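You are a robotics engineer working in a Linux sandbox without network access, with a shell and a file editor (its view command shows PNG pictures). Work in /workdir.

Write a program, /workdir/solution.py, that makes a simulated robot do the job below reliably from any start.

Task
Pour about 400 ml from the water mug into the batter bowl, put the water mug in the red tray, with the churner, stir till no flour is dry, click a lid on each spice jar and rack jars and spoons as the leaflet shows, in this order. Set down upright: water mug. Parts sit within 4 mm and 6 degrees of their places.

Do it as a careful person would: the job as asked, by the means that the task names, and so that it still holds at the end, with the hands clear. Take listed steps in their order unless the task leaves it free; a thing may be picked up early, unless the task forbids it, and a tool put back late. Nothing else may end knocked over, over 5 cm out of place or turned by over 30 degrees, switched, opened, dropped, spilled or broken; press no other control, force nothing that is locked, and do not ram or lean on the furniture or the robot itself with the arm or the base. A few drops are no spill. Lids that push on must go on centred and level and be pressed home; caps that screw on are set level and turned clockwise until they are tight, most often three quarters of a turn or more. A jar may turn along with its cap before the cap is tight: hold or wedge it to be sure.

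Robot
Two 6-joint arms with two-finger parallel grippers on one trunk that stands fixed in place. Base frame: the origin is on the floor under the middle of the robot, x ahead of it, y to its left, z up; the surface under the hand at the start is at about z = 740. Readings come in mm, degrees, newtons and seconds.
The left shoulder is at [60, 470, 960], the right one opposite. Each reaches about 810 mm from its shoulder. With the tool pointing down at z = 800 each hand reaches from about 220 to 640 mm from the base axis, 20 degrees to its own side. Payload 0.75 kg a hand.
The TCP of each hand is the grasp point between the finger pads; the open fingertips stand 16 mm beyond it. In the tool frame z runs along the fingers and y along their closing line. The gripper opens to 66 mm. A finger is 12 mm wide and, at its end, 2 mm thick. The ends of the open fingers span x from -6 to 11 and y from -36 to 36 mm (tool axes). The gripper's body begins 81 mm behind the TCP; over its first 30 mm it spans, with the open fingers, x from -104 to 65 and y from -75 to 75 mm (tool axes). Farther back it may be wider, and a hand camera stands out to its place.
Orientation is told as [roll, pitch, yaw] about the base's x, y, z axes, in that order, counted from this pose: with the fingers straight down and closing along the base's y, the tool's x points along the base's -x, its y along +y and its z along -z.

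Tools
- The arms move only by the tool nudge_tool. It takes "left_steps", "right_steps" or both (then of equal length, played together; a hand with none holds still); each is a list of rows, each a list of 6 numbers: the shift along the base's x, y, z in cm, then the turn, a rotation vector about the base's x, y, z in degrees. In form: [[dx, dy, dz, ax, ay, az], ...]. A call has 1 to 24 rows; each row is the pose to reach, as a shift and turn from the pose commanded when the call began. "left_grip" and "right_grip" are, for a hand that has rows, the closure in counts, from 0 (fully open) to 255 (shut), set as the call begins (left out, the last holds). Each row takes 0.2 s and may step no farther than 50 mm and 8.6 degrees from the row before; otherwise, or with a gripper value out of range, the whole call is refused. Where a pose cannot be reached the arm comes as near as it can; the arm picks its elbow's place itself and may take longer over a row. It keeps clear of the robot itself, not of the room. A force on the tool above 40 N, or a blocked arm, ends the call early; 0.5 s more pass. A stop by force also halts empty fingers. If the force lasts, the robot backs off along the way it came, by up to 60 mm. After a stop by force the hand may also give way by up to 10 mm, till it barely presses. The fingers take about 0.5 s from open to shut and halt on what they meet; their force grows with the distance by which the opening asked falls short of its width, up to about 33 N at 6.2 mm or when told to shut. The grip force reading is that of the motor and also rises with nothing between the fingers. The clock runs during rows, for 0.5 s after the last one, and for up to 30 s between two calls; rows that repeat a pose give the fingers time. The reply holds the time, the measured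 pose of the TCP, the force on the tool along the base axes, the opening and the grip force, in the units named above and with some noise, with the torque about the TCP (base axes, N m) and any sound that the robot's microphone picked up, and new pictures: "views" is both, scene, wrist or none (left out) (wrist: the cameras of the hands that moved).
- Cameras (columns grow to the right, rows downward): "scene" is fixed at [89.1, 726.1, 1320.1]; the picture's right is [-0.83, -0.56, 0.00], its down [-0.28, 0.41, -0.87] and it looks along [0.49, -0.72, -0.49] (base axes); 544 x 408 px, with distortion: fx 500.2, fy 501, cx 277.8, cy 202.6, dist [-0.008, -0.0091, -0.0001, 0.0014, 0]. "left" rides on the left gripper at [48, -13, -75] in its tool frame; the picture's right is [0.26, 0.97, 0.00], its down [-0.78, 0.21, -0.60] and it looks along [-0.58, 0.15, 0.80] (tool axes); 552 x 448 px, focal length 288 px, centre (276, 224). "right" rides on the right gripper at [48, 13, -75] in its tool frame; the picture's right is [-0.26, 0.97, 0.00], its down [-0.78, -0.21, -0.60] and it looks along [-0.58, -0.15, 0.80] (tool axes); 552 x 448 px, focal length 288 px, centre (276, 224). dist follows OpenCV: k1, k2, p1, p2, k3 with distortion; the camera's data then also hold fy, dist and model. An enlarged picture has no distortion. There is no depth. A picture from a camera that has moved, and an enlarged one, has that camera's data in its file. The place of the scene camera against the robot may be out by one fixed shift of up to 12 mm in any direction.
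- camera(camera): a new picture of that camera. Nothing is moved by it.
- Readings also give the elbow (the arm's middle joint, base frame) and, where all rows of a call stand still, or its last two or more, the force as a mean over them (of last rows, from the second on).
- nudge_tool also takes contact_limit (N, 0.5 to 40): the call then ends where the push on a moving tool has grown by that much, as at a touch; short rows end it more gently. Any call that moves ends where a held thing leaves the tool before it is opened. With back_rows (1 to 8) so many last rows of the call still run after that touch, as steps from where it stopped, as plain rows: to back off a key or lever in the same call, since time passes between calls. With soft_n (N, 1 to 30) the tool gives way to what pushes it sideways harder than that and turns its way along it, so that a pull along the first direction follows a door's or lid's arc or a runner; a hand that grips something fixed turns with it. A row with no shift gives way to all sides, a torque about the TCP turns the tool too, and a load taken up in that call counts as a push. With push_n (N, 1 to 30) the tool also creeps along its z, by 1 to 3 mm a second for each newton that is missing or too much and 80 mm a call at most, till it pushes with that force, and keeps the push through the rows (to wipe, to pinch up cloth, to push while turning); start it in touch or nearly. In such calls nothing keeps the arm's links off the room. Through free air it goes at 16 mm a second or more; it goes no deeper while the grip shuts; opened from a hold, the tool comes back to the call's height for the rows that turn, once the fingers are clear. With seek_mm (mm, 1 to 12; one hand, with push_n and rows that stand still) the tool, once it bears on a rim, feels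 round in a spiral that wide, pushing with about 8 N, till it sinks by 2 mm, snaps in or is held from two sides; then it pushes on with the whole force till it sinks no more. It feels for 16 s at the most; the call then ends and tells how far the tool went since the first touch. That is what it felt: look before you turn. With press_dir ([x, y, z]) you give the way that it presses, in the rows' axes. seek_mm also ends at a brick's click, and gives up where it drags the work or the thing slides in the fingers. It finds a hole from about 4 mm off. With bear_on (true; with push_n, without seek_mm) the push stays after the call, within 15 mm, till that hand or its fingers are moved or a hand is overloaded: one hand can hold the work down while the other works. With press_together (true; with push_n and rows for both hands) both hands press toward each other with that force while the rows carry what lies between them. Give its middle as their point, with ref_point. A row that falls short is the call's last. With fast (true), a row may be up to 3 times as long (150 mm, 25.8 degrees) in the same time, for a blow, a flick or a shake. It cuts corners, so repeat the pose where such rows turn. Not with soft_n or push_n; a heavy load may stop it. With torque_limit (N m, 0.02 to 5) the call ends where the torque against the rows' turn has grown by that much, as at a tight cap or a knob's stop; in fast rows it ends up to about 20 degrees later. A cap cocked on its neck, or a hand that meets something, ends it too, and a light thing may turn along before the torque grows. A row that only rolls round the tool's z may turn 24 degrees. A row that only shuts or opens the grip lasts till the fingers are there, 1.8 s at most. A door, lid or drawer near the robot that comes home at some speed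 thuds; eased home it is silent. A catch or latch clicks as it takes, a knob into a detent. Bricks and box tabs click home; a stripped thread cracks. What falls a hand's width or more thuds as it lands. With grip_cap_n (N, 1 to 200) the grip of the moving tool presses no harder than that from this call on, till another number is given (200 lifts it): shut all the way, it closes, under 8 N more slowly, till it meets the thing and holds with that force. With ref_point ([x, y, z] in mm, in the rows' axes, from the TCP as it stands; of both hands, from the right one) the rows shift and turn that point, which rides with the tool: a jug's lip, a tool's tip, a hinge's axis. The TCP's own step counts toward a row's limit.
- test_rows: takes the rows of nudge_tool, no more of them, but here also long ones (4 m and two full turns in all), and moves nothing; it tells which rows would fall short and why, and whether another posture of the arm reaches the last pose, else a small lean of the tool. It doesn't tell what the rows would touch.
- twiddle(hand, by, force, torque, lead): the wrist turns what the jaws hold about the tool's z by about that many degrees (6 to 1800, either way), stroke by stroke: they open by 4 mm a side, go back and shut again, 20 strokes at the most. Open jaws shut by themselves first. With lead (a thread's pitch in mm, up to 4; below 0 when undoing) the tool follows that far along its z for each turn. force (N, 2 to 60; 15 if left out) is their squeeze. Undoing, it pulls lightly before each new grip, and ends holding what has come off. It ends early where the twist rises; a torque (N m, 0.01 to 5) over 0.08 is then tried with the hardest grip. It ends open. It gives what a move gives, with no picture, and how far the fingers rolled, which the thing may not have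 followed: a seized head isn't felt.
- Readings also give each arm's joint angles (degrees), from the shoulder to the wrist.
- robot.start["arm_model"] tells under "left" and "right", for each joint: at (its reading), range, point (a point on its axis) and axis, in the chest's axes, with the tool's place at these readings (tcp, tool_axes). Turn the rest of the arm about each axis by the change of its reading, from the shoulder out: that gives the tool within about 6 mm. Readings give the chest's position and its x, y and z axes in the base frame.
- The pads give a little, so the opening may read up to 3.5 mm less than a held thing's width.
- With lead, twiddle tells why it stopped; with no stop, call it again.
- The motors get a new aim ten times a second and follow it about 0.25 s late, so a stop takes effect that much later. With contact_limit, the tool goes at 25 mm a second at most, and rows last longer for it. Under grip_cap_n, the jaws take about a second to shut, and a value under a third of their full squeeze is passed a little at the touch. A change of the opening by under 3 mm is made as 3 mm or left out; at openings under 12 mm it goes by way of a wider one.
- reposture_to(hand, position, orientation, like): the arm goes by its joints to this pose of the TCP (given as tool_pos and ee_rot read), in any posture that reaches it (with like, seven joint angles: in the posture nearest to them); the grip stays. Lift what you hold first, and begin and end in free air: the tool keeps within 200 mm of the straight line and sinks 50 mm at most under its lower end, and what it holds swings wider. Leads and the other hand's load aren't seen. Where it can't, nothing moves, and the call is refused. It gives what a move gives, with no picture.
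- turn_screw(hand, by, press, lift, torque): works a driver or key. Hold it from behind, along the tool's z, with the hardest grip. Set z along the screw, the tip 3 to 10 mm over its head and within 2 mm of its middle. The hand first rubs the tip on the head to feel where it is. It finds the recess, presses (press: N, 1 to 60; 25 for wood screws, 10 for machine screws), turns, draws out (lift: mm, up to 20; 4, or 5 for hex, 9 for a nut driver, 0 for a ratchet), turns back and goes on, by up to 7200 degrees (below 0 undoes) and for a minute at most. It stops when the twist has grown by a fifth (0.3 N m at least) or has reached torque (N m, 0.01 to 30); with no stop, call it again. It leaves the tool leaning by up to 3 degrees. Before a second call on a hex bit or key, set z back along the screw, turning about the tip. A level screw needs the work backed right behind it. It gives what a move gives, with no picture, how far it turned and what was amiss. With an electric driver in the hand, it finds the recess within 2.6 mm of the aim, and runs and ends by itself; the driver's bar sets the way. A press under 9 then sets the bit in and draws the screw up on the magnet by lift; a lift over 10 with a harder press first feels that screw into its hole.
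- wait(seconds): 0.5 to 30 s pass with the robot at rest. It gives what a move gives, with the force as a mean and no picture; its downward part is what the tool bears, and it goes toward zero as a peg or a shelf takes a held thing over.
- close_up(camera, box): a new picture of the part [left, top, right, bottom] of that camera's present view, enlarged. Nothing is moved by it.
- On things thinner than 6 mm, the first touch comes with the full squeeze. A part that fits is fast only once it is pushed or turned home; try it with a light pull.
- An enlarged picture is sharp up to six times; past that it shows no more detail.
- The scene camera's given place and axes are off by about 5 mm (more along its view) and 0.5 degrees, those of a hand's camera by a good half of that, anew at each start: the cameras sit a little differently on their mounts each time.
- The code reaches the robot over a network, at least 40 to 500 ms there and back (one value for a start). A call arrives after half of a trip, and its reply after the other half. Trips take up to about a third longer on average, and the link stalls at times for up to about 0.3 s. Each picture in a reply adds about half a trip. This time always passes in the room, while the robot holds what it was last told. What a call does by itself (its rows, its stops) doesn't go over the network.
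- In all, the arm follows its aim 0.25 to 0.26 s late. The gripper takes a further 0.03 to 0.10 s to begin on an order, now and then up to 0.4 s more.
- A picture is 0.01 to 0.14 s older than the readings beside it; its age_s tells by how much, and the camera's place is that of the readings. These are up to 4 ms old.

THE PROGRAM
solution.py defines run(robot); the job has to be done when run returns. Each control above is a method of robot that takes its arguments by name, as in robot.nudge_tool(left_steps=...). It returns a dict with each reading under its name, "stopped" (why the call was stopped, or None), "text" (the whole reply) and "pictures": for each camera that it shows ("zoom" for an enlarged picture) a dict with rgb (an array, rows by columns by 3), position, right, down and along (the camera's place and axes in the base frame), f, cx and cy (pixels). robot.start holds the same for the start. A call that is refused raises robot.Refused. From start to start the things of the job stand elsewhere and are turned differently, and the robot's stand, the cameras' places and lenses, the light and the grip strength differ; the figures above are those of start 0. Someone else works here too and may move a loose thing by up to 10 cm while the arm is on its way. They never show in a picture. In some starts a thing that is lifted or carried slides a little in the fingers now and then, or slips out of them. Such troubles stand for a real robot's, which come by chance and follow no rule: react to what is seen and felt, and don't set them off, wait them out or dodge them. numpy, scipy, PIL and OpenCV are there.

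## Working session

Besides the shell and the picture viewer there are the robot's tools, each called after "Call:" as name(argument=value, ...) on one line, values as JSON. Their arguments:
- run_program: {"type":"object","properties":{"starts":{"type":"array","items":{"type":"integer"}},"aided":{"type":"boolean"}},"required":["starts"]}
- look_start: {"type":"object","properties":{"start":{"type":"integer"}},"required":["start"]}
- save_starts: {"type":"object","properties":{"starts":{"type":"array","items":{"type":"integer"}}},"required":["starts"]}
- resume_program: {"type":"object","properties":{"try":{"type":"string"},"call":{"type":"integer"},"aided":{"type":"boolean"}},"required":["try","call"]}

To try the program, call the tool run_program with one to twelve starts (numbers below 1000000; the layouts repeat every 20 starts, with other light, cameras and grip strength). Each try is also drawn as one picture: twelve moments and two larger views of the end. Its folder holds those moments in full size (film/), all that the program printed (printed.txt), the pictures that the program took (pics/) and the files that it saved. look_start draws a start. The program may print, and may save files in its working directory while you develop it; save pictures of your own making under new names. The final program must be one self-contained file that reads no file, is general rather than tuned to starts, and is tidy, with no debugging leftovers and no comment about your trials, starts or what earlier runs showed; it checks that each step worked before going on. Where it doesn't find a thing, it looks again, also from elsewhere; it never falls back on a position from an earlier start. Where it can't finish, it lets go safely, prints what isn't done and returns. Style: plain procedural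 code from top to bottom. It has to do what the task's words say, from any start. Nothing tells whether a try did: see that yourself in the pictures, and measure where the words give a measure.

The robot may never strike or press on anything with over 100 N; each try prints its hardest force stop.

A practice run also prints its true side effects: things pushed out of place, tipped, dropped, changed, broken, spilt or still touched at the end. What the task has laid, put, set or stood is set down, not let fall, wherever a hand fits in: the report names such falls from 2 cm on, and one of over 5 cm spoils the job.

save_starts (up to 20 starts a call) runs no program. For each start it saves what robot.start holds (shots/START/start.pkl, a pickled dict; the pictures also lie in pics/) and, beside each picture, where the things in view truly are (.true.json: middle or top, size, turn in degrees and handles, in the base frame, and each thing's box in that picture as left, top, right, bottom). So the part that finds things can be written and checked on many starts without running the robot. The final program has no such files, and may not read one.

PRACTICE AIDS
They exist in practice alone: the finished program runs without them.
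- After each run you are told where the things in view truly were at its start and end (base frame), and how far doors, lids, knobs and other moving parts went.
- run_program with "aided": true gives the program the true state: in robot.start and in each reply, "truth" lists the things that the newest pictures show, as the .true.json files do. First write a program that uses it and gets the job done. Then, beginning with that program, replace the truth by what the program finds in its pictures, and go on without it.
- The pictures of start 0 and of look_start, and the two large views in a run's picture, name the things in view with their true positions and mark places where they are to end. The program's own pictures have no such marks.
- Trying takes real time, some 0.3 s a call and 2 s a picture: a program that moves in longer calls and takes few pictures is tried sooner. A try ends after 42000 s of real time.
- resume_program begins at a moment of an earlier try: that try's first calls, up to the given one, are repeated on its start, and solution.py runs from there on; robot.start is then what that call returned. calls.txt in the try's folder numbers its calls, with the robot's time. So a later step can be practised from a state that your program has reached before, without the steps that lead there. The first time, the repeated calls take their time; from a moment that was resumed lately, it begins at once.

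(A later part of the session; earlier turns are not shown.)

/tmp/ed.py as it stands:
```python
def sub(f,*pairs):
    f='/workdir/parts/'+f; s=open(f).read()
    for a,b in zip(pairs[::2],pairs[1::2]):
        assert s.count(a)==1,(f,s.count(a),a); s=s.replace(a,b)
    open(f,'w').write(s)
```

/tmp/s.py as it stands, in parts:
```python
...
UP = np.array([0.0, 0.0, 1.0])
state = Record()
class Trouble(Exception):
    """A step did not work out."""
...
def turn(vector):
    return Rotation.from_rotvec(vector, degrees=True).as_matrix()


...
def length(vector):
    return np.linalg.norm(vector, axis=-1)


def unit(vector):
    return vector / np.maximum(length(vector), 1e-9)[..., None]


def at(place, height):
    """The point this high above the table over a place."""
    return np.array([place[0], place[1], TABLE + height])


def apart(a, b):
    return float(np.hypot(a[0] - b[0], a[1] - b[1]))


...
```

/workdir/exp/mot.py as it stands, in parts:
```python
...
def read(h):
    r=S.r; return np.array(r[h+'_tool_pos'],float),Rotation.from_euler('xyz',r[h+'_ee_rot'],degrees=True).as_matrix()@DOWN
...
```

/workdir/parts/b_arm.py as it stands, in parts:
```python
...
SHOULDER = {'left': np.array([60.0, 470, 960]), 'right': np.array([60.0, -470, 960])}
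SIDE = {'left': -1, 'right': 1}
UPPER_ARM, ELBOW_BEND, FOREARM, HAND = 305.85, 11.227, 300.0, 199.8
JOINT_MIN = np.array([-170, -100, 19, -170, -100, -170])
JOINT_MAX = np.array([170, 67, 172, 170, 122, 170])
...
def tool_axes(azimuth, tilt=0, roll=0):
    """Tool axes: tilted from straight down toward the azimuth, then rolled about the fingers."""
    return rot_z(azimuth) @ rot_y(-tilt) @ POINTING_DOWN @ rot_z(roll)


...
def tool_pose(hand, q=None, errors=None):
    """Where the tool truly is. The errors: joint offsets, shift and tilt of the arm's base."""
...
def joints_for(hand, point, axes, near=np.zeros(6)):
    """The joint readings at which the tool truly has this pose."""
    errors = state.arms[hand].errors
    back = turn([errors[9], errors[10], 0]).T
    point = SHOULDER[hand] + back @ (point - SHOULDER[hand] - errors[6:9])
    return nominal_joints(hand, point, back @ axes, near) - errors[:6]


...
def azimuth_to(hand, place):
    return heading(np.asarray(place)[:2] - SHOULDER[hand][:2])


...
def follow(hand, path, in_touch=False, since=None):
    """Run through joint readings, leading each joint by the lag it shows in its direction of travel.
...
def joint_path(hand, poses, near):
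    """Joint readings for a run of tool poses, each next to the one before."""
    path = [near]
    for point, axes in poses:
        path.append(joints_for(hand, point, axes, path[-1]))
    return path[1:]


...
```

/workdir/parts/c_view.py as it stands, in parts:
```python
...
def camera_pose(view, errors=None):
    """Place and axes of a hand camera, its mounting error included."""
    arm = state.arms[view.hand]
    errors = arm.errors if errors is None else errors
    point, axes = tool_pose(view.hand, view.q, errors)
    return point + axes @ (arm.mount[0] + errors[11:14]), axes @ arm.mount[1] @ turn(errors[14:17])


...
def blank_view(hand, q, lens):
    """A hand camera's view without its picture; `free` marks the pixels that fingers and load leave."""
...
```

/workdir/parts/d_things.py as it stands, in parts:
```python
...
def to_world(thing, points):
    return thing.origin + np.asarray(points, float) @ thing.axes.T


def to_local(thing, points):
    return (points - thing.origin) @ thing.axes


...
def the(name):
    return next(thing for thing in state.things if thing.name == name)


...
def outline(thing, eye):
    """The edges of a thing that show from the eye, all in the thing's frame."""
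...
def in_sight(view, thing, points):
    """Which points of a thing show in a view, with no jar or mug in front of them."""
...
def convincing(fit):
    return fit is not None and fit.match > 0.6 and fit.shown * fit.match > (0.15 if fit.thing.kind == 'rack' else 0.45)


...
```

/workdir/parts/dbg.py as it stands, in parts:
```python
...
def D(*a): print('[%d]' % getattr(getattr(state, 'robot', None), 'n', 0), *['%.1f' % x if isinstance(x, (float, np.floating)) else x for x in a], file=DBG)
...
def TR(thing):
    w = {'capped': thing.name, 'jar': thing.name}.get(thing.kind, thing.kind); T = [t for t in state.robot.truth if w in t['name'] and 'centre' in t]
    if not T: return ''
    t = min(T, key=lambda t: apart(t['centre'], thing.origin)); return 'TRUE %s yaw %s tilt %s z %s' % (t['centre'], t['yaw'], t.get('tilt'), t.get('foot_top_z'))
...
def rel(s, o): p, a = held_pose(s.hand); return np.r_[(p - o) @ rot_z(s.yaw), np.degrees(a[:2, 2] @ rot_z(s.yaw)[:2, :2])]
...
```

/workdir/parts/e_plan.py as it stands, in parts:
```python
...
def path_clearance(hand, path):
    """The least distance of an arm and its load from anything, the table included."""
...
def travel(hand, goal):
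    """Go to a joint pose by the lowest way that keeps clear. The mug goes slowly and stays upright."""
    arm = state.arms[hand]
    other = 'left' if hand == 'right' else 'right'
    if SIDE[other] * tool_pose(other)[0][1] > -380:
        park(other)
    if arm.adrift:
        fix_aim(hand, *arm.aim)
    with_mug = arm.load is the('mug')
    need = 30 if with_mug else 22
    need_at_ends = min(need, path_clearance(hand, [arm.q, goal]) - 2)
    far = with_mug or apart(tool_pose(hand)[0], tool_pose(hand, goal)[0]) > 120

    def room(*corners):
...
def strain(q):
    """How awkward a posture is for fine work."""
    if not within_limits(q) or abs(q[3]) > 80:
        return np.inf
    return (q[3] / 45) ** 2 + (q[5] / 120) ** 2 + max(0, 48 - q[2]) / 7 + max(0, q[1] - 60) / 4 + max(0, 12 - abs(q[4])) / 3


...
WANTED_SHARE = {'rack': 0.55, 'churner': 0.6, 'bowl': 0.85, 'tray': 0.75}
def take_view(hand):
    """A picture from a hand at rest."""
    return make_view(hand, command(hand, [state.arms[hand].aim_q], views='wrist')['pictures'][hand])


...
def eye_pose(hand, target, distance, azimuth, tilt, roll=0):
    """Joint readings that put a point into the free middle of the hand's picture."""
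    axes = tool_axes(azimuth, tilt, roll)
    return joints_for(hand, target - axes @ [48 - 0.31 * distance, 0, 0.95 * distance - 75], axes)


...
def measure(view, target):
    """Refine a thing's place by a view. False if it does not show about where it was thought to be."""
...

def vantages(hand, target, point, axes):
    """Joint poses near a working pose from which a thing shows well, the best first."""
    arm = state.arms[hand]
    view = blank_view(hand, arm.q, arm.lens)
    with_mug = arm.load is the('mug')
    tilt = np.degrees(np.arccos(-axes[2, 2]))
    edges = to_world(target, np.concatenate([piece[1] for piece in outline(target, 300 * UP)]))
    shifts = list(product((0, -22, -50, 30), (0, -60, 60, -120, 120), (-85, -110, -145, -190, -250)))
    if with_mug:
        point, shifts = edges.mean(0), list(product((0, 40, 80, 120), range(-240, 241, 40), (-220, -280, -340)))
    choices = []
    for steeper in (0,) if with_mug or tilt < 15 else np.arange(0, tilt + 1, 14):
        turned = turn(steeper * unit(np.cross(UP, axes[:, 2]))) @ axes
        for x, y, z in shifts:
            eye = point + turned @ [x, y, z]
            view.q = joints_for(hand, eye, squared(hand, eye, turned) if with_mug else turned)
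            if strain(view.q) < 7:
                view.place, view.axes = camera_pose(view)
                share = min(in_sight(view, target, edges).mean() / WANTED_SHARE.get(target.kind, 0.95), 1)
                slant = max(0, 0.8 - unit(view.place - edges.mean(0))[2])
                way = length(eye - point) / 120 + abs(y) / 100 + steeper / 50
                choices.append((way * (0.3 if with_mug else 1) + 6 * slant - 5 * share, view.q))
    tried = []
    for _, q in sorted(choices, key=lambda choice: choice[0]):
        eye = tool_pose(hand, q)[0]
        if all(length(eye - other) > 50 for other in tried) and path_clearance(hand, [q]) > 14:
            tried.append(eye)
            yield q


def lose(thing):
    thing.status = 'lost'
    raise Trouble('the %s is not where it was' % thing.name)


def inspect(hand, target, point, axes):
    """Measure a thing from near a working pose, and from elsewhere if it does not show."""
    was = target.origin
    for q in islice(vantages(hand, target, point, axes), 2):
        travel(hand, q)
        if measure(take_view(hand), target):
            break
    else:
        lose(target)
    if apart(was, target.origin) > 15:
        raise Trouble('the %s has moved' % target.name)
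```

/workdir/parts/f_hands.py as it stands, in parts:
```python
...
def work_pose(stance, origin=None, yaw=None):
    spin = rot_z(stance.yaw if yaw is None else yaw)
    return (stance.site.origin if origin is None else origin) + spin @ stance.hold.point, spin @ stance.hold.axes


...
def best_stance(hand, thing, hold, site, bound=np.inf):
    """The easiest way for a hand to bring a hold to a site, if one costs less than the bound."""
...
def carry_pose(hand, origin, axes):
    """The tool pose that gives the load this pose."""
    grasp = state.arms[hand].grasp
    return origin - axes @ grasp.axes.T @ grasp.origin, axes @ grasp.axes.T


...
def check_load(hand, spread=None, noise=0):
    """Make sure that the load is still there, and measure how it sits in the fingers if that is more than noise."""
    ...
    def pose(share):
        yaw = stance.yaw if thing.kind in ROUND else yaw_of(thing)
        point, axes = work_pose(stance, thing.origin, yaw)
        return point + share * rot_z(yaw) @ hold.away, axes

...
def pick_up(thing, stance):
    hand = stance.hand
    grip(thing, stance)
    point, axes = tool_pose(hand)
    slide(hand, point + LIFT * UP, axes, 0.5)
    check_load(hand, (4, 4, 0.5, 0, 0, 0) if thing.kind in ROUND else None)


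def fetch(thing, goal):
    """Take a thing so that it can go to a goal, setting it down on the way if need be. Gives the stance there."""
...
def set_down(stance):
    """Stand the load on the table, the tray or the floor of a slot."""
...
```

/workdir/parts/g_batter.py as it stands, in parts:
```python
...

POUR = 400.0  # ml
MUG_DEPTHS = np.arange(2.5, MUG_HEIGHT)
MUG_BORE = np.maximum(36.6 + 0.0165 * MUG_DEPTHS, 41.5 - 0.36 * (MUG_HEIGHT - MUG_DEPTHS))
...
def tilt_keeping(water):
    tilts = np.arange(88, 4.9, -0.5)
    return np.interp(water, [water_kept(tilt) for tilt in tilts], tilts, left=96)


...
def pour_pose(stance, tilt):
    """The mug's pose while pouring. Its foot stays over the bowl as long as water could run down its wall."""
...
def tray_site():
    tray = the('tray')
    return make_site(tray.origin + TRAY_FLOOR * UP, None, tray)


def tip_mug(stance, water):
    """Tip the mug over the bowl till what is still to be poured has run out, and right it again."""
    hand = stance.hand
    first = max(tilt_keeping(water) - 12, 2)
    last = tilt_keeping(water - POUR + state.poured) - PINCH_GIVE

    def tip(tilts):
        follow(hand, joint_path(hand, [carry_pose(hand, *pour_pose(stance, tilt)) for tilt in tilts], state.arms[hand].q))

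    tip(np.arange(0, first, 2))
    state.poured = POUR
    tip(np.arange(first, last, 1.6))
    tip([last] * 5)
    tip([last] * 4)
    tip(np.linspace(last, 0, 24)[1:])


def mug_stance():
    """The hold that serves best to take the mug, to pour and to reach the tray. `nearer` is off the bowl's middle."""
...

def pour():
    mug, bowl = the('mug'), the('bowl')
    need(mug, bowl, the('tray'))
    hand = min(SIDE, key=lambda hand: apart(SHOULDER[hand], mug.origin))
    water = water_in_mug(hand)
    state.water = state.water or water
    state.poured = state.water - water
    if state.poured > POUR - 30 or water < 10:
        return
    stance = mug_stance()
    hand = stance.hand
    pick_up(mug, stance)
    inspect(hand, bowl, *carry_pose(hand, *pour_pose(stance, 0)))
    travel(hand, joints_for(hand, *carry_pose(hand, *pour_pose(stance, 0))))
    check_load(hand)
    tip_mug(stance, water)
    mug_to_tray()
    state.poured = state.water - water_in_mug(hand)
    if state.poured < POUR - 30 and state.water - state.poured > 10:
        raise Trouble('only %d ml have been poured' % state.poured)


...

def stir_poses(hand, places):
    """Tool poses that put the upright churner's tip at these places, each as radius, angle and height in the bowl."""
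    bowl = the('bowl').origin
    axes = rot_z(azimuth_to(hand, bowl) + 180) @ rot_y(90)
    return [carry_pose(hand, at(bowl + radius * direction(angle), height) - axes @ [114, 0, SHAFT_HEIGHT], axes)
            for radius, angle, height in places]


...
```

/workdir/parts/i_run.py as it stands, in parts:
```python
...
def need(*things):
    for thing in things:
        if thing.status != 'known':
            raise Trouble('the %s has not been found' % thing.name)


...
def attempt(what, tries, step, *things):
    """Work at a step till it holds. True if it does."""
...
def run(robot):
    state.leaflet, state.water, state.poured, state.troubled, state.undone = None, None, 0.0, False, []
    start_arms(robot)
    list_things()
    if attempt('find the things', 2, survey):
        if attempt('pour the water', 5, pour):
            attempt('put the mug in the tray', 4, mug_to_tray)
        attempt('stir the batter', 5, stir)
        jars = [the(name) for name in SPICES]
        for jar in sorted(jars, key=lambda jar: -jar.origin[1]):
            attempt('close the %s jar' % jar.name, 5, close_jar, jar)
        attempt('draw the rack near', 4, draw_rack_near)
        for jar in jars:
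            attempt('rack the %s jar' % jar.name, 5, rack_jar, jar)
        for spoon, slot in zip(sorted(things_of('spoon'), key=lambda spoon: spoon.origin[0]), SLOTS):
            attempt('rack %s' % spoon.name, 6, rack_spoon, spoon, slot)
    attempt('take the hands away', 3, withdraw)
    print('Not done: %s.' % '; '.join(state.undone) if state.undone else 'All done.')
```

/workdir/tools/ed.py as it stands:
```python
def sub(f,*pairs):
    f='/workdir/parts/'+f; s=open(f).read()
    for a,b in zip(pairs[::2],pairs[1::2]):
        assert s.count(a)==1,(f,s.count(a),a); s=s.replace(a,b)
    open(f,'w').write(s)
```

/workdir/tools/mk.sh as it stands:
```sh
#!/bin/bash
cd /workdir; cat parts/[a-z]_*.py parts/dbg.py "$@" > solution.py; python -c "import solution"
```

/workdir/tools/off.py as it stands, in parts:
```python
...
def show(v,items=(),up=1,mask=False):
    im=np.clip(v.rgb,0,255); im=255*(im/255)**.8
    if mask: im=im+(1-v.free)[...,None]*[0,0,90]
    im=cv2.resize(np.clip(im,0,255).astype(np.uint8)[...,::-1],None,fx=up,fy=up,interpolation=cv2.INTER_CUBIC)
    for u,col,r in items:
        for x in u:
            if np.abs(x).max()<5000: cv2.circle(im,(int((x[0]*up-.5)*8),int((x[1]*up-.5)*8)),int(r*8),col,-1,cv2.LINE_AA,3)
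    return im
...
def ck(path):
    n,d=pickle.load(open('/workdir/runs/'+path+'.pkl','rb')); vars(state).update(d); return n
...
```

View /workdir/view/a.png

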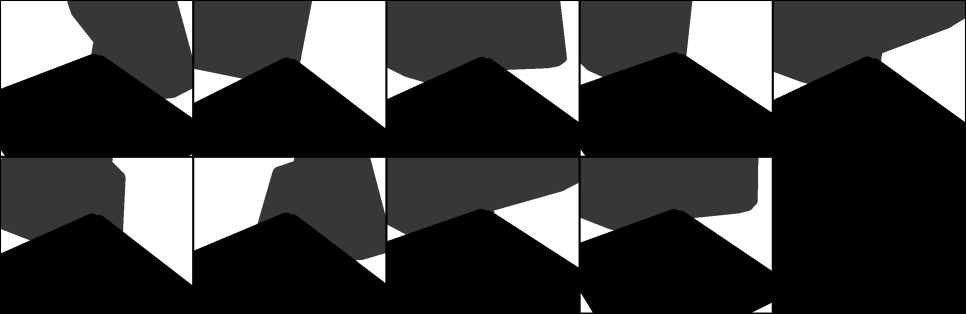

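```bash
cd /workdir; python - <<'E'
exec(open('tools/ed.py').read())
s=open('parts/e_plan.py').read()
a=s.index("def vantages("); b=s.index("    tried = []")
s=s[:a]+'''def vantages(hand, target, point, axes):
    """Joint poses near a working pose from which a thing shows well, the best first."""
    arm = state.arms[hand]
    view = blank_view(hand, arm.q, arm.lens)
    tilt = np.degrees(np.arccos(-axes[2, 2]))
    edges = to_world(target, np.concatenate([piece[1] for piece in outline(target, 300 * UP)]))
    choices = []
    for steeper in (0,) if tilt < 15 else np.arange(0, tilt + 1, 14):
        turned = turn(steeper * unit(np.cross(UP, axes[:, 2]))) @ axes
        for x, y, z in product((0, -22, -50, 30), (0, -60, 60, -120, 120), (-85, -110, -145, -190, -250)):
            eye = point + turned @ [x, y, z]
            view.q = joints_for(hand, eye, turned)
            if strain(view.q) < 7:
                view.place, view.axes = camera_pose(view)
                share = min(in_sight(view, target, edges).mean() / WANTED_SHARE.get(target.kind, 0.95), 1)
                slant = max(0, 0.8 - unit(view.place - edges.mean(0))[2])
                choices.append((length(eye - point) / 120 + abs(y) / 100 + steeper / 50 + 6 * slant - 5 * share, view.q))
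'''+s[b:]
a=s.index("def inspect(")
s=s[:a]+'''def measure_from(hand, target, poses):
    """Measure a thing from the first of these joint poses, and from the next if it does not show."""
    was = target.origin
    for q in islice(poses, 2):
        travel(hand, q)
        if measure(take_view(hand), target):
            break
    else:
        lose(target)
    if apart(was, target.origin) > 15:
        raise Trouble('the %s has moved' % target.name)


def inspect(hand, target, point, axes):
    """Measure a thing from near a working pose."""
    measure_from(hand, target, vantages(hand, target, point, axes))


def watch(hand, target):
    """Measure a thing from afar, out of the other hand's way."""
    def easiest(swerve):
        poses = [(distance / 150 + tilt / 15, eye_pose(hand, at(target.origin, 70), distance,
                                                       azimuth_to(hand, target.origin) + swerve, tilt))
                 for distance, tilt in product((380, 440, 500, 560), range(12, 50, 6))]
        return min(poses, key=lambda pose: pose[0] + strain(pose[1]) + 99 * (path_clearance(hand, [pose[1]]) < 30))[1]

    measure_from(hand, target, map(easiest, (0, 18)))
'''
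open('parts/e_plan.py','w').write(s)
sub('e_plan.py','''    other = 'left' if hand == 'right' else 'right'
    if SIDE[other] * tool_pose(other)[0][1] > -380:
''','''    other = OTHER[hand]
    if SIDE[other] * tool_pose(other)[0][1] > -380 and state.arms[other].load is not the('mug'):
''')
sub('b_arm.py',"SIDE = {'left': -1, 'right': 1}\n","SIDE = {'left': -1, 'right': 1}\nOTHER = {'left': 'right', 'right': 'left'}\n")
sub('d_things.py',"(0.15 if fit.thing.kind == 'rack' else 0.45)","{'rack': 0.15, 'tray': 0.3}.get(fit.thing.kind, 0.45)")
s=open('parts/g_batter.py').read()
a=s.index("def pour():"); b=s.index("def stir_poses")
s=s[:a]+'''def look_at_tray(hand):
    tray = the('tray')
    inspect(hand, tray, at(tray.origin, 90), tool_axes(azimuth_to(hand, tray.origin), 30))


def stand_in_tray(hand):
    """Set the held mug down in the tray, and see that it stands in the middle."""
    mug, tray = the('mug'), the('tray')
    put = best_stance(hand, mug, state.arms[hand].pick.hold, tray_site())
    if not put:
        raise Trouble('this hold of the mug does not reach the tray')
    set_down(put)
    inspect(hand, mug, *work_pose(put))
    look_at_tray(hand)
    if not in_tray():
        raise Trouble('the mug is off the middle of the tray')


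def in_tray():
    return abs(to_local(the('tray'), the('mug').origin)[:2]).max() < 9


def pour():
    """Pour what is still missing, stand the mug in the tray and measure what is left in it."""
    mug, bowl = the('mug'), the('bowl')
    need(mug, bowl, the('tray'))
    hand = min(SIDE, key=lambda hand: apart(SHOULDER[hand], mug.origin))
    water = water_in_mug(hand)
    state.water = state.water or water
    if state.water - water > POUR - POUR_SHORT or water < 10:
        return
    look_at_tray(hand)
    stance = mug_stance()
    hand = stance.hand
    pick_up(mug, stance)
    watch(OTHER[hand], bowl)
    travel(hand, joints_for(hand, *carry_pose(hand, *pour_pose(stance, 0))))
    check_load(hand)
    tip_mug(stance, water, state.water - POUR)
    stand_in_tray(hand)
    water = water_in_mug(hand)
    if state.water - water < POUR - POUR_SHORT and water > 10:
        raise Trouble('only %d ml have been poured' % (state.water - water))


def mug_to_tray():
    mug = the('mug')
    need(mug, the('tray'))
    if not in_tray():
        look_at_tray(min(SIDE, key=lambda hand: apart(SHOULDER[hand], mug.origin)))
        stand_in_tray(fetch(mug, tray_site()).hand)


'''+s[b:]
open('parts/g_batter.py','w').write(s)
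sub('g_batter.py','''def tip_mug(stance, water):
    """Tip the mug over the bowl till what is still to be poured has run out, and right it again."""''',
'''def tip_mug(stance, water, rest):
    """Tip the mug over the bowl till only the rest of its water is left, and right it again."""''',
"tilt_keeping(water - POUR + state.poured)","tilt_keeping(rest)","    state.poured = POUR\n","",
"POUR = 400.0  # ml\n","POUR, POUR_SHORT = 400.0, 35.0  # ml: what is asked, and how much less will still do\n")
sub('i_run.py',"state.leaflet, state.water, state.poured, state.troubled, state.undone = None, None, 0.0, False, []","state.leaflet, state.water, state.troubled, state.undone = None, None, False, []")
E
cat > exp/dry.py <<'E'
# dry variant: no water leaves the mug, the churner stays above the flour
SWITCH = open('/workdir/dev_switch').read()
class Abort(Exception): pass
_water_in_mug = water_in_mug
def tip_mug(stance, water, rest):
    hand = stance.hand; D('tip', water, tilt_keeping(water), tilt_keeping(rest), 'nearer', stance.nearer, state.arms[hand].q, rel(stance, pour_pose(stance, 0)[0]))
    take_view(hand); D(TR(the('mug'))); state.fake = 400
def water_in_mug(hand): return state.water - state.fake if hasattr(state, 'fake') else _water_in_mug(hand)
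def swirl(hand):
    follow(hand, joint_path(hand, stir_poses(hand, [(56, a, 110) for a in np.arange(0, 720, 360 / 14)]), state.arms[hand].q), in_touch=True)
_dry = dry_flour
def dry_flour(hand): _dry(hand); return 0
_recover = recover
def recover():
    if any(a.load is the('mug') for a in state.arms.values()) and 'stopped' in state.why: raise Abort()
    _recover()
_pr = print
def print(*a, **k):
    state.why = a[0]; _pr(*a, **k)
def mug_to_tray(): pass
_sit = stand_in_tray
def stand_in_tray(hand):
    try: _sit(hand)
    except Trouble as e:
        if state.arms[hand].load: raise Abort(str(e))
        D('!!! tray', e); state.troubled = True
E
cat > /tmp/t1.py <<'E'
exec(open('/workdir/tools/full.py').read())
def measure_from(h,t,poses):
    for q in islice(poses,2):
        v=blank_view(h,q,state.arms[h].lens); e=to_world(t,np.concatenate([x[1] for x in outline(t,300*UP)])); out.append('%.2f el%d d%d s%.1f y%d'%(in_sight(v,t,e).mean(),57.3*np.arcsin(unit(v.place-e.mean(0))[2]),length(v.place-t.origin),strain(q),tool_pose(h,q)[0][1]))
for run in ['020_start%d'%s for s in (1,2,3,4,5,7,8,9)]+['018_start20']:
    fs=sorted([int(f.split('_')[-1][:-4]) for f in glob.glob('runs/%s/ck_*'%run)]); ck(run+'/ck_%d'%fs[1]); out=[]
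    mug,bowl,tray=the('mug'),the('bowl'),the('tray'); watch('right',bowl); look_at_tray('left'); mug.origin=tray_site().origin; look_at_tray('left'); print(run[4:],out)
E
python /tmp/t1.py
```

```text
start1 ['1.00 el46 d434 s0.0 y-68', '1.00 el46 d434 s0.1 y-101', '0.75 el51 d241 s0.0 y270', '0.71 el67 d249 s0.0 y254', '0.68 el62 d278 s0.0 y267', '0.71 el64 d357 s0.0 y275']
start2 ['1.00 el46 d500 s0.0 y-91', '1.00 el40 d436 s0.1 y-119', '0.75 el50 d236 s0.0 y276', '0.79 el52 d296 s0.0 y286', '0.57 el61 d273 s0.0 y272', '0.64 el56 d259 s0.0 y214']
start3 ['1.00 el34 d421 s0.3 y29', '1.00 el28 d415 s0.5 y-24', '0.75 el50 d238 s0.0 y386', '0.75 el52 d298 s0.0 y390', '0.64 el47 d249 s0.0 y327', '0.68 el50 d306 s0.0 y331']
start4 ['1.00 el46 d439 s0.0 y-31', '1.00 el46 d498 s0.1 y-97', '0.75 el51 d241 s0.0 y339', '0.71 el68 d248 s0.0 y328', '0.75 el49 d275 s0.0 y283', '0.61 el61 d253 s0.0 y335']
start5 ['1.00 el46 d433 s0.0 y-69', '1.00 el46 d433 s0.3 y-103', '0.79 el51 d233 s0.0 y289', '0.79 el53 d293 s0.0 y298', '0.71 el56 d255 s2.5 y227', '0.54 el60 d245 s2.1 y285']
start7 ['1.00 el40 d431 s0.0 y-44', '0.97 el40 d431 s0.2 y-80', '0.75 el50 d237 s0.0 y324', '0.75 el67 d245 s2.0 y313', '0.64 el60 d250 s0.0 y320', '0.64 el63 d308 s0.0 y324']
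start8 ['1.00 el46 d431 s0.0 y-34', '1.00 el40 d427 s0.2 y-86', '0.75 el50 d236 s0.0 y320', '0.75 el52 d296 s0.0 y327', '0.75 el49 d270 s0.0 y265', '0.61 el60 d248 s1.2 y316']
start9 ['1.00 el47 d491 s0.0 y-47', '1.00 el40 d427 s0.1 y-68', '0.75 el52 d234 s0.0 y340', '0.75 el53 d294 s0.0 y346', '0.57 el61 d246 s2.5 y336', '0.68 el65 d349 s3.2 y342']
start20 ['0.97 el40 d429 s0.0 y-46', '0.93 el40 d429 s0.3 y-84', '0.75 el51 d243 s0.0 y296', '0.75 el53 d303 s0.0 y304', '0.71 el48 d254 s0.0 y238', '0.75 el50 d311 s0.0 y246']
```

```bash
cd /workdir; python - <<'E'
exec(open('tools/ed.py').read())
sub('g_batter.py','''        return
    look_at_tray(hand)
''','''        return
    if state.pours > 1:
        raise Trouble('only %d ml have been poured' % (state.water - water))
    look_at_tray(hand)
''',"    tip_mug(stance, water, state.water - POUR)\n","    state.pours += 1\n    tip_mug(stance, water, state.water - POUR)\n")
sub('i_run.py',"state.leaflet, state.water, state.troubled, state.undone = None, None, False, []","state.leaflet, state.water, state.pours, state.troubled, state.undone = None, None, 0, False, []",
"        if attempt('pour the water', 5, pour):\n","        attempt('pour the water', 5, pour)\n        if state.pours:\n")
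E
tools/mk.sh exp/dry.py; python -m pyflakes solution.py 2>&1 | head; grep -a 'END' runs/018*/dbg.txt
```

```text
python3.13: No module named pyflakes
runs/018_start20/dbg.txt:[963] END sim 1510.0 cpu 57.9
runs/018_start21/dbg.txt:[760] END sim 1467.3 cpu 58.5
```

Call:
run_program(starts=[30,31,32,33,34,35,36,37,38,39], aided=true)

```text
start 30: the program ran to its end; ended at 1270 s after 776 calls; force stops 0; side effects: none; picture: runs/021_start30/film.png
truly, at the start (base frame, mm): water mug middle [495.0, 242.0, 805.0], turned 120.0 degrees; batter bowl middle [547.0, 51.0, 780.0], turned -91.0 degrees; churner middle [367.0, 121.0, 756.0], turned 11.0 degrees; teak spice rack middle [616.0, -234.0, 754.0], turned -88.0 degrees; turmeric jar middle [405.0, -138.0, 769.0], turned 169.0 degrees; chilli jar middle [488.0, -91.0, 769.0], turned -84.0 degrees; mustard jar middle [219.0, -168.0, 769.0], turned 129.0 degrees; salt jar middle [493.0, -228.0, 769.0], turned 15.0 degrees; cumin jar middle [481.0, -357.0, 769.0], turned -136.0 degrees; coriander jar middle [284.0, 62.0, 769.0], turned 112.0 degrees; tasting spoon middle [690.0, -558.0, 758.0], turned -150.0 degrees; tasting spoon middle [538.0, -491.0, 758.0], turned 133.0 degrees; steel jar lid middle [418.0, -215.0, 747.0], turned 103.0 degrees; steel jar lid middle [315.0, -87.0, 747.0], turned 173.0 degrees; steel jar lid middle [317.0, -265.0, 747.0], turned 30.0 degrees; steel jar lid middle [400.0, -381.0, 747.0], turned -52.0 degrees
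truly, at the end (base frame, mm): water mug middle [657.0, 281.0, 810.0], turned 136.0 degrees; batter bowl middle [547.0, 51.0, 780.0], turned -91.0 degrees; mug tray top [664.0, 260.0, 745.0], turned -52.0 degrees; churner middle [369.0, 121.0, 756.0], turned 10.0 degrees; teak spice rack middle [616.0, -234.0, 754.0], turned -88.0 degrees; turmeric jar middle [430.0, -110.0, 769.0], turned 170.0 degrees; chilli jar middle [654.0, -179.0, 783.0], turned -100.0 degrees; mustard jar middle [656.0, -242.0, 783.0], turned 41.0 degrees; salt jar middle [584.0, -116.0, 783.0], turned 12.0 degrees; cumin jar middle [587.0, -180.0, 783.0], turned -99.0 degrees; coriander jar middle [589.0, -244.0, 783.0], turned 93.0 degrees; tasting spoon middle [622.0, -362.0, 772.0], turned -179.0 degrees; tasting spoon middle [619.0, -309.0, 772.0], turned -179.0 degrees; steel jar lid middle [654.0, -179.0, 808.0], turned 169.0 degrees; steel jar lid middle [589.0, -244.0, 808.0], turned 164.0 degrees; steel jar lid middle [430.0, -110.0, 794.0], turned 36.0 degrees
Not done: rack the turmeric jar.

start 31: the program ran to its end; ended at 241 s after 87 calls; force stops 1, the hardest at 40 N; side effects: water mug is still touched; picture: runs/021_start31/film.png
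truly, at the start (base frame, mm): water mug middle [495.0, 392.0, 805.0], turned 120.0 degrees; batter bowl middle [614.0, 203.0, 780.0], turned -87.0 degrees; mug tray top [639.0, 380.0, 745.0], turned -88.0 degrees; churner middle [397.0, 266.0, 756.0], turned -3.0 degrees; teak spice rack middle [630.0, -90.0, 754.0], turned -90.0 degrees; turmeric jar middle [473.0, -75.0, 769.0], turned -62.0 degrees; chilli jar middle [474.0, 115.0, 769.0], turned 167.0 degrees; mustard jar middle [655.0, -290.0, 769.0], turned -102.0 degrees; salt jar middle [354.0, -73.0, 769.0], turned 115.0 degrees; cumin jar middle [512.0, -447.0, 769.0], turned 155.0 degrees; coriander jar middle [386.0, 72.0, 769.0], turned 81.0 degrees; tasting spoon middle [725.0, -436.0, 758.0], turned -13.0 degrees; tasting spoon middle [585.0, -331.0, 758.0], turned -87.0 degrees; steel jar lid middle [323.0, 285.0, 747.0], turned -25.0 degrees; steel jar lid middle [438.0, -2.0, 747.0], turned -108.0 degrees; steel jar lid middle [337.0, -158.0, 747.0], turned 128.0 degrees
truly, at the end (base frame, mm): water mug middle [632.0, 377.0, 880.0], turned 116.0 degrees; batter bowl middle [614.0, 203.0, 780.0], turned -87.0 degrees; mug tray top [639.0, 380.0, 745.0], turned -88.0 degrees; churner middle [397.0, 266.0, 756.0], turned -3.0 degrees; teak spice rack middle [630.0, -90.0, 754.0], turned -90.0 degrees; turmeric jar middle [473.0, -75.0, 769.0], turned -62.0 degrees; chilli jar middle [474.0, 115.0, 769.0], turned 167.0 degrees; mustard jar middle [655.0, -290.0, 769.0], turned -102.0 degrees; salt jar middle [354.0, -73.0, 769.0], turned 115.0 degrees; cumin jar middle [512.0, -447.0, 769.0], turned 155.0 degrees; coriander jar middle [386.0, 72.0, 769.0], turned 81.0 degrees; tasting spoon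 middle [725.0, -436.0, 758.0], turned -13.0 degrees; tasting spoon middle [585.0, -331.0, 758.0], turned -87.0 degrees; steel jar lid middle [323.0, 285.0, 747.0], turned -25.0 degrees; steel jar lid middle [438.0, -2.0, 747.0], turned -108.0 degrees; steel jar lid middle [337.0, -158.0, 747.0], turned 128.0 degrees
CRASH

start 32: the program ran to its end; ended at 223 s after 91 calls; force stops 1, the hardest at 40 N; side effects: water mug is still touched; picture: runs/021_start32/film.png
truly, at the start (base frame, mm): water mug middle [479.0, 353.0, 805.0], turned -89.0 degrees; batter bowl middle [576.0, 151.0, 780.0], turned -98.0 degrees; mug tray top [619.0, 378.0, 745.0], turned -93.0 degrees; churner middle [405.0, 196.0, 756.0], turned -1.0 degrees; teak spice rack middle [649.0, -131.0, 754.0], turned -91.0 degrees; turmeric jar middle [374.0, -440.0, 769.0], turned 155.0 degrees; chilli jar middle [308.0, -55.0, 769.0], turned -71.0 degrees; mustard jar middle [481.0, -250.0, 769.0], turned -165.0 degrees; salt jar middle [307.0, 114.0, 769.0], turned -127.0 degrees; cumin jar middle [405.0, 35.0, 769.0], turned -95.0 degrees; coriander jar middle [498.0, -84.0, 769.0], turned -107.0 degrees; tasting spoon middle [684.0, -398.0, 758.0], turned 54.0 degrees; tasting spoon middle [576.0, -367.0, 758.0], turned 100.0 degrees; steel jar lid middle [327.0, 227.0, 747.0], turned -178.0 degrees; steel jar lid middle [407.0, -137.0, 747.0], turned -70.0 degrees; steel jar lid middle [401.0, -222.0, 747.0], turned 156.0 degrees
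truly, at the end (base frame, mm): water mug middle [616.0, 258.0, 882.0], turned -105.0 degrees; batter bowl middle [576.0, 151.0, 780.0], turned -98.0 degrees; mug tray top [619.0, 378.0, 745.0], turned -93.0 degrees; churner middle [405.0, 196.0, 756.0], turned -1.0 degrees; teak spice rack middle [649.0, -131.0, 754.0], turned -91.0 degrees; turmeric jar middle [374.0, -440.0, 769.0], turned 155.0 degrees; mustard jar middle [481.0, -250.0, 769.0], turned -165.0 degrees; salt jar middle [307.0, 114.0, 769.0], turned -127.0 degrees; cumin jar middle [405.0, 35.0, 769.0], turned -95.0 degrees; coriander jar middle [498.0, -84.0, 769.0], turned -107.0 degrees; tasting spoon middle [684.0, -398.0, 758.0], turned 54.0 degrees; tasting spoon middle [576.0, -367.0, 758.0], turned 100.0 degrees; steel jar lid middle [327.0, 227.0, 747.0], turned -178.0 degrees; steel jar lid middle [407.0, -137.0, 747.0], turned -70.0 degrees; steel jar lid middle [401.0, -222.0, 747.0], turned 156.0 degrees; steel jar lid middle [236.0, -290.0, 747.0], turned 92.0 degrees
CRASH

start 33: the program ran to its end; ended at 1709 s after 1061 calls; force stops 0; side effects: none; picture: runs/021_start33/film.png
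truly, at the start (base frame, mm): water mug middle [478.0, 358.0, 805.0], turned 141.0 degrees; batter bowl middle [581.0, 117.0, 780.0], turned -89.0 degrees; mug tray top [686.0, 310.0, 745.0], turned -106.0 degrees; churner middle [417.0, 118.0, 756.0], turned -8.0 degrees; teak spice rack middle [651.0, -163.0, 754.0], turned -88.0 degrees; turmeric jar middle [305.0, -355.0, 769.0], turned 46.0 degrees; chilli jar middle [513.0, -71.0, 769.0], turned -4.0 degrees; mustard jar middle [328.0, -476.0, 769.0], turned 103.0 degrees; salt jar middle [441.0, -53.0, 769.0], turned 117.0 degrees; cumin jar middle [476.0, -401.0, 769.0], turned 173.0 degrees; coriander jar middle [351.0, -267.0, 769.0], turned -18.0 degrees; tasting spoon middle [707.0, -430.0, 758.0], turned -90.0 degrees; tasting spoon middle [436.0, -493.0, 758.0], turned 33.0 degrees; steel jar lid middle [292.0, 16.0, 747.0], turned 28.0 degrees; steel jar lid middle [480.0, -168.0, 747.0], turned 55.0 degrees; steel jar lid middle [357.0, -71.0, 747.0], turned -47.0 degrees
truly, at the end (base frame, mm): water mug middle [671.0, 329.0, 810.0], turned 148.0 degrees; batter bowl middle [581.0, 117.0, 780.0], turned -89.0 degrees; churner middle [417.0, 118.0, 756.0], turned -7.0 degrees; teak spice rack middle [619.0, -181.0, 754.0], turned -88.0 degrees; turmeric jar middle [656.0, -61.0, 783.0], turned 55.0 degrees; chilli jar middle [658.0, -126.0, 783.0], turned 1.0 degrees; mustard jar middle [659.0, -189.0, 783.0], turned 81.0 degrees; salt jar middle [588.0, -63.0, 783.0], turned 107.0 degrees; cumin jar middle [589.0, -127.0, 783.0], turned -156.0 degrees; coriander jar middle [592.0, -191.0, 783.0], turned -17.0 degrees; tasting spoon middle [630.0, -311.0, 772.0], turned -176.0 degrees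; tasting spoon middle [623.0, -256.0, 772.0], turned -176.0 degrees; steel jar lid middle [588.0, -63.0, 808.0], turned 20.0 degrees; steel jar lid middle [592.0, -191.0, 808.0], turned 54.0 degrees; steel jar lid middle [658.0, -126.0, 808.0], turned -54.0 degrees; steel jar lid middle [656.0, -61.0, 808.0], turned -113.0 degrees
Not done: rack spoon 1.

start 34: the program ran to its end; ended at 246 s after 110 calls; force stops 1, the hardest at 40 N; side effects: water mug is still touched; picture: runs/021_start34/film.png
truly, at the start (base frame, mm): water mug middle [495.0, 292.0, 805.0], turned 120.0 degrees; batter bowl middle [641.0, 82.0, 780.0], turned -89.0 degrees; mug tray top [715.0, 315.0, 745.0], turned -82.0 degrees; churner middle [386.0, 156.0, 756.0], turned 0.0 degrees; teak spice rack middle [625.0, -192.0, 754.0], turned -89.0 degrees; turmeric jar middle [431.0, -213.0, 769.0], turned 51.0 degrees; chilli jar middle [468.0, 97.0, 769.0], turned 66.0 degrees; mustard jar middle [479.0, -330.0, 769.0], turned 9.0 degrees; salt jar middle [231.0, -175.0, 769.0], turned 119.0 degrees; cumin jar middle [486.0, -495.0, 769.0], turned 8.0 degrees; coriander jar middle [489.0, -19.0, 769.0], turned -174.0 degrees; tasting spoon middle [708.0, -482.0, 758.0], turned 111.0 degrees; tasting spoon middle [590.0, -447.0, 758.0], turned -88.0 degrees; steel jar lid middle [452.0, -112.0, 747.0], turned 9.0 degrees; steel jar lid middle [302.0, -93.0, 747.0], turned 132.0 degrees; steel jar lid middle [414.0, -37.0, 747.0], turned -30.0 degrees
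truly, at the end (base frame, mm): water mug middle [715.0, 339.0, 816.0], turned 125.0 degrees; batter bowl middle [641.0, 82.0, 780.0], turned -89.0 degrees; mug tray top [716.0, 314.0, 745.0], turned -83.0 degrees; churner middle [386.0, 156.0, 756.0], turned 0.0 degrees; teak spice rack middle [625.0, -192.0, 754.0], turned -89.0 degrees; turmeric jar middle [431.0, -213.0, 769.0], turned 51.0 degrees; chilli jar middle [468.0, 97.0, 769.0], turned 66.0 degrees; mustard jar middle [479.0, -330.0, 769.0], turned 9.0 degrees; salt jar middle [231.0, -175.0, 769.0], turned 119.0 degrees; cumin jar middle [486.0, -495.0, 769.0], turned 8.0 degrees; coriander jar middle [489.0, -19.0, 769.0], turned -174.0 degrees; tasting spoon middle [708.0, -482.0, 758.0], turned 111.0 degrees; tasting spoon middle [590.0, -447.0, 758.0], turned -88.0 degrees; steel jar lid middle [452.0, -112.0, 747.0], turned 9.0 degrees; steel jar lid middle [302.0, -93.0, 747.0], turned 132.0 degrees; steel jar lid middle [414.0, -37.0, 747.0], turned -30.0 degrees
CRASH

start 35: the program ran to its end; ended at 1206 s after 732 calls; force stops 0; side effects: none; picture: runs/021_start35/film.png
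truly, at the start (base frame, mm): water mug middle [518.0, 511.0, 805.0], turned -176.0 degrees; batter bowl middle [615.0, 210.0, 780.0], turned -97.0 degrees; mug tray top [678.0, 405.0, 745.0], turned -92.0 degrees; churner middle [440.0, 274.0, 756.0], turned -3.0 degrees; teak spice rack middle [608.0, -70.0, 754.0], turned -92.0 degrees; turmeric jar middle [275.0, -353.0, 769.0], turned 85.0 degrees; chilli jar middle [320.0, -42.0, 769.0], turned -151.0 degrees; mustard jar middle [514.0, -448.0, 769.0], turned 148.0 degrees; salt jar middle [649.0, -332.0, 769.0], turned -161.0 degrees; cumin jar middle [420.0, -111.0, 769.0], turned 8.0 degrees; coriander jar middle [376.0, 44.0, 769.0], turned 92.0 degrees; tasting spoon middle [748.0, -425.0, 758.0], turned -154.0 degrees; tasting spoon middle [569.0, -342.0, 758.0], turned -77.0 degrees; steel jar lid middle [331.0, 397.0, 747.0], turned 14.0 degrees; steel jar lid middle [417.0, -195.0, 747.0], turned -88.0 degrees; steel jar lid middle [346.0, 130.0, 747.0], turned -156.0 degrees
truly, at the end (base frame, mm): water mug middle [667.0, 412.0, 810.0], turned 171.0 degrees; batter bowl middle [615.0, 210.0, 780.0], turned -97.0 degrees; mug tray top [678.0, 404.0, 745.0], turned -92.0 degrees; churner middle [442.0, 274.0, 756.0], turned -3.0 degrees; teak spice rack middle [579.0, -86.0, 754.0], turned -87.0 degrees; turmeric jar middle [613.0, 35.0, 783.0], turned 140.0 degrees; chilli jar middle [617.0, -29.0, 783.0], turned -170.0 degrees; mustard jar middle [619.0, -93.0, 783.0], turned 180.0 degrees; salt jar middle [545.0, 32.0, 783.0], turned -127.0 degrees; cumin jar middle [548.0, -33.0, 783.0], turned 6.0 degrees; coriander jar middle [551.0, -97.0, 783.0], turned 78.0 degrees; tasting spoon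 middle [587.0, -215.0, 772.0], turned -178.0 degrees; tasting spoon middle [583.0, -161.0, 772.0], turned -176.0 degrees; steel jar lid middle [551.0, -97.0, 808.0], turned -34.0 degrees; steel jar lid middle [545.0, 32.0, 808.0], turned -79.0 degrees; steel jar lid middle [617.0, -29.0, 808.0], turned 174.0 degrees
All done.

start 36: the program ran to its end; ended at 1283 s after 702 calls; force stops 0; side effects: none; picture: runs/021_start36/film.png
truly, at the start (base frame, mm): water mug middle [492.0, 319.0, 805.0], turned 8.0 degrees; batter bowl middle [569.0, 17.0, 780.0], turned -89.0 degrees; mug tray top [719.0, 194.0, 745.0], turned -84.0 degrees; churner middle [372.0, 91.0, 756.0], turned 11.0 degrees; teak spice rack middle [638.0, -289.0, 754.0], turned -97.0 degrees; turmeric jar middle [243.0, -157.0, 769.0], turned 6.0 degrees; chilli jar middle [494.0, -131.0, 769.0], turned -106.0 degrees; mustard jar middle [503.0, -365.0, 769.0], turned 97.0 degrees; salt jar middle [481.0, -202.0, 769.0], turned -16.0 degrees; cumin jar middle [307.0, -498.0, 769.0], turned 83.0 degrees; coriander jar middle [370.0, -257.0, 769.0], turned 43.0 degrees; tasting spoon middle [653.0, -544.0, 758.0], turned -101.0 degrees; tasting spoon middle [546.0, -571.0, 758.0], turned -55.0 degrees; steel jar lid middle [462.0, -298.0, 747.0], turned 180.0 degrees; steel jar lid middle [498.0, -445.0, 747.0], turned -53.0 degrees; steel jar lid middle [315.0, -123.0, 747.0], turned -12.0 degrees
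truly, at the end (base frame, mm): water mug middle [758.0, 184.0, 810.0], turned -7.0 degrees; batter bowl middle [569.0, 17.0, 780.0], turned -89.0 degrees; mug tray top [721.0, 194.0, 745.0], turned -84.0 degrees; churner middle [370.0, 92.0, 756.0], turned 11.0 degrees; teak spice rack middle [638.0, -289.0, 754.0], turned -97.0 degrees; turmeric jar middle [692.0, -176.0, 783.0], turned -93.0 degrees; chilli jar middle [685.0, -239.0, 783.0], turned -115.0 degrees; mustard jar middle [677.0, -303.0, 783.0], turned 116.0 degrees; salt jar middle [625.0, -168.0, 783.0], turned -20.0 degrees; cumin jar middle [617.0, -232.0, 783.0], turned 121.0 degrees; coriander jar middle [608.0, -295.0, 783.0], turned 56.0 degrees; tasting spoon middle [623.0, -417.0, 772.0], turned 172.0 degrees; tasting spoon middle [629.0, -362.0, 772.0], turned 173.0 degrees; steel jar lid middle [692.0, -176.0, 808.0], turned 149.0 degrees; steel jar lid middle [677.0, -303.0, 808.0], turned -55.0 degrees; steel jar lid middle [685.0, -239.0, 808.0], turned -37.0 degrees
All done.

start 37: the program ran to its end; ended at 1298 s after 759 calls; force stops 0; side effects: none; picture: runs/021_start37/film.png
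truly, at the start (base frame, mm): water mug middle [442.0, 376.0, 805.0], turned -138.0 degrees; batter bowl middle [582.0, 102.0, 780.0], turned -92.0 degrees; mug tray top [675.0, 296.0, 745.0], turned -75.0 degrees; churner middle [440.0, 143.0, 756.0], turned -1.0 degrees; teak spice rack middle [615.0, -174.0, 754.0], turned -92.0 degrees; turmeric jar middle [450.0, -532.0, 769.0], turned 0.0 degrees; chilli jar middle [346.0, 101.0, 769.0], turned -161.0 degrees; mustard jar middle [426.0, -453.0, 769.0], turned 153.0 degrees; salt jar middle [408.0, -115.0, 769.0], turned 93.0 degrees; cumin jar middle [745.0, -353.0, 769.0], turned 118.0 degrees; coriander jar middle [490.0, -49.0, 769.0], turned 71.0 degrees; tasting spoon middle [720.0, -440.0, 758.0], turned -4.0 degrees; tasting spoon middle [334.0, -155.0, 758.0], turned 86.0 degrees; steel jar lid middle [525.0, 257.0, 747.0], turned -87.0 degrees; steel jar lid middle [242.0, -176.0, 747.0], turned -78.0 degrees; steel jar lid middle [469.0, -227.0, 747.0], turned -65.0 degrees
truly, at the end (base frame, mm): water mug middle [671.0, 291.0, 810.0], turned -144.0 degrees; batter bowl middle [582.0, 102.0, 780.0], turned -92.0 degrees; churner middle [419.0, 416.0, 756.0], turned 82.0 degrees; teak spice rack middle [615.0, -174.0, 754.0], turned -92.0 degrees; turmeric jar middle [659.0, -57.0, 783.0], turned 37.0 degrees; chilli jar middle [657.0, -121.0, 783.0], turned 176.0 degrees; mustard jar middle [654.0, -185.0, 783.0], turned -177.0 degrees; salt jar middle [591.0, -54.0, 783.0], turned 85.0 degrees; cumin jar middle [745.0, -353.0, 769.0], turned 118.0 degrees; coriander jar middle [586.0, -182.0, 783.0], turned 56.0 degrees; tasting spoon middle [612.0, -303.0, 772.0], turned 177.0 degrees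; tasting spoon middle [612.0, -249.0, 772.0], turned 178.0 degrees; steel jar lid middle [657.0, -121.0, 808.0], turned -138.0 degrees; steel jar lid middle [586.0, -182.0, 808.0], turned -141.0 degrees; steel jar lid middle [591.0, -54.0, 808.0], turned -62.0 degrees; steel jar lid middle [659.0, -57.0, 808.0], turned -8.0 degrees
Not done: close the cumin jar; rack the cumin jar.

start 38: the program ran to its end; ended at 238 s after 86 calls; force stops 1, the hardest at 40 N; side effects: water mug is still touched; picture: runs/021_start38/film.png
truly, at the start (base frame, mm): water mug middle [459.0, 351.0, 805.0], turned -76.0 degrees; batter bowl middle [590.0, 99.0, 780.0], turned -82.0 degrees; mug tray top [648.0, 315.0, 745.0], turned -55.0 degrees; churner middle [443.0, 151.0, 756.0], turned 3.0 degrees; teak spice rack middle [643.0, -186.0, 754.0], turned -86.0 degrees; turmeric jar middle [322.0, -159.0, 769.0], turned -46.0 degrees; chilli jar middle [334.0, 8.0, 769.0], turned 25.0 degrees; mustard jar middle [513.0, -437.0, 769.0], turned -99.0 degrees; salt jar middle [465.0, -143.0, 769.0], turned -157.0 degrees; cumin jar middle [476.0, -514.0, 769.0], turned -149.0 degrees; coriander jar middle [466.0, -242.0, 769.0], turned -177.0 degrees; tasting spoon middle [692.0, -431.0, 758.0], turned -103.0 degrees; tasting spoon middle [603.0, -452.0, 758.0], turned -84.0 degrees; steel jar lid middle [462.0, -56.0, 747.0], turned -151.0 degrees; steel jar lid middle [253.0, -19.0, 747.0], turned 178.0 degrees; steel jar lid middle [507.0, -344.0, 747.0], turned 99.0 degrees
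truly, at the end (base frame, mm): water mug middle [581.0, 82.0, 879.0], turned -96.0 degrees; batter bowl middle [590.0, 99.0, 780.0], turned -82.0 degrees; mug tray top [648.0, 315.0, 745.0], turned -55.0 degrees; churner middle [443.0, 151.0, 756.0], turned 3.0 degrees; teak spice rack middle [643.0, -186.0, 754.0], turned -86.0 degrees; turmeric jar middle [322.0, -159.0, 769.0], turned -46.0 degrees; chilli jar middle [334.0, 8.0, 769.0], turned 25.0 degrees; mustard jar middle [513.0, -437.0, 769.0], turned -99.0 degrees; salt jar middle [465.0, -143.0, 769.0], turned -157.0 degrees; cumin jar middle [476.0, -514.0, 769.0], turned -149.0 degrees; coriander jar middle [466.0, -242.0, 769.0], turned -177.0 degrees; tasting spoon middle [692.0, -431.0, 758.0], turned -103.0 degrees; tasting spoon middle [603.0, -452.0, 758.0], turned -84.0 degrees; steel jar lid middle [462.0, -56.0, 747.0], turned -151.0 degrees; steel jar lid middle [253.0, -19.0, 747.0], turned 178.0 degrees; steel jar lid middle [507.0, -344.0, 747.0], turned 99.0 degrees
CRASH

start 39: the program ran to its end; ended at 1678 s after 845 calls; force stops 0; side effects: none; picture: runs/021_start39/film.png
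truly, at the start (base frame, mm): water mug middle [545.0, 292.0, 805.0], turned 120.0 degrees; batter bowl middle [585.0, 101.0, 780.0], turned -4.0 degrees; mug tray top [742.0, 318.0, 745.0], turned -61.0 degrees; churner middle [427.0, 183.0, 756.0], turned -2.0 degrees; teak spice rack middle [694.0, -182.0, 754.0], turned -84.0 degrees; turmeric jar middle [335.0, -322.0, 769.0], turned 71.0 degrees; chilli jar middle [327.0, -139.0, 769.0], turned -7.0 degrees; mustard jar middle [351.0, -502.0, 769.0], turned 96.0 degrees; salt jar middle [568.0, -203.0, 769.0], turned -87.0 degrees; cumin jar middle [550.0, -324.0, 769.0], turned -163.0 degrees; coriander jar middle [356.0, 180.0, 769.0], turned 80.0 degrees; tasting spoon middle [511.0, -536.0, 758.0], turned -85.0 degrees; tasting spoon middle [621.0, -473.0, 758.0], turned -85.0 degrees; steel jar lid middle [313.0, -15.0, 747.0], turned 164.0 degrees; steel jar lid middle [473.0, -100.0, 747.0], turned -75.0 degrees; steel jar lid middle [397.0, -146.0, 747.0], turned -94.0 degrees
truly, at the end (base frame, mm): water mug middle [741.0, 341.0, 812.0], turned 144.0 degrees; batter bowl middle [585.0, 101.0, 780.0], turned -4.0 degrees; churner middle [431.0, 182.0, 756.0], turned -3.0 degrees; teak spice rack middle [656.0, -201.0, 754.0], turned -77.0 degrees; mustard jar middle [696.0, -200.0, 783.0], turned 150.0 degrees; salt jar middle [602.0, -91.0, 783.0], turned -80.0 degrees; cumin jar middle [616.0, -153.0, 783.0], turned -126.0 degrees; coriander jar middle [630.0, -216.0, 783.0], turned 71.0 degrees; tasting spoon middle [667.0, -288.0, 768.0], turned -146.0 degrees; tasting spoon middle [623.0, -271.0, 771.0], turned -177.0 degrees; steel jar lid middle [630.0, -216.0, 808.0], turned 173.0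 degrees; steel jar lid middle [682.0, -138.0, 808.0], turned -82.0 degrees; steel jar lid middle [602.0, -91.0, 808.0], turned -89.0 degrees; steel jar lid middle [667.0, -76.0, 808.0], turned 50.0 degrees; steel jar lid middle [616.0, -153.0, 808.0], turned -2.0 degrees; steel jar lid middle [696.0, -200.0, 808.0], turned -128.0 degrees
Not done: rack spoon 1.
```

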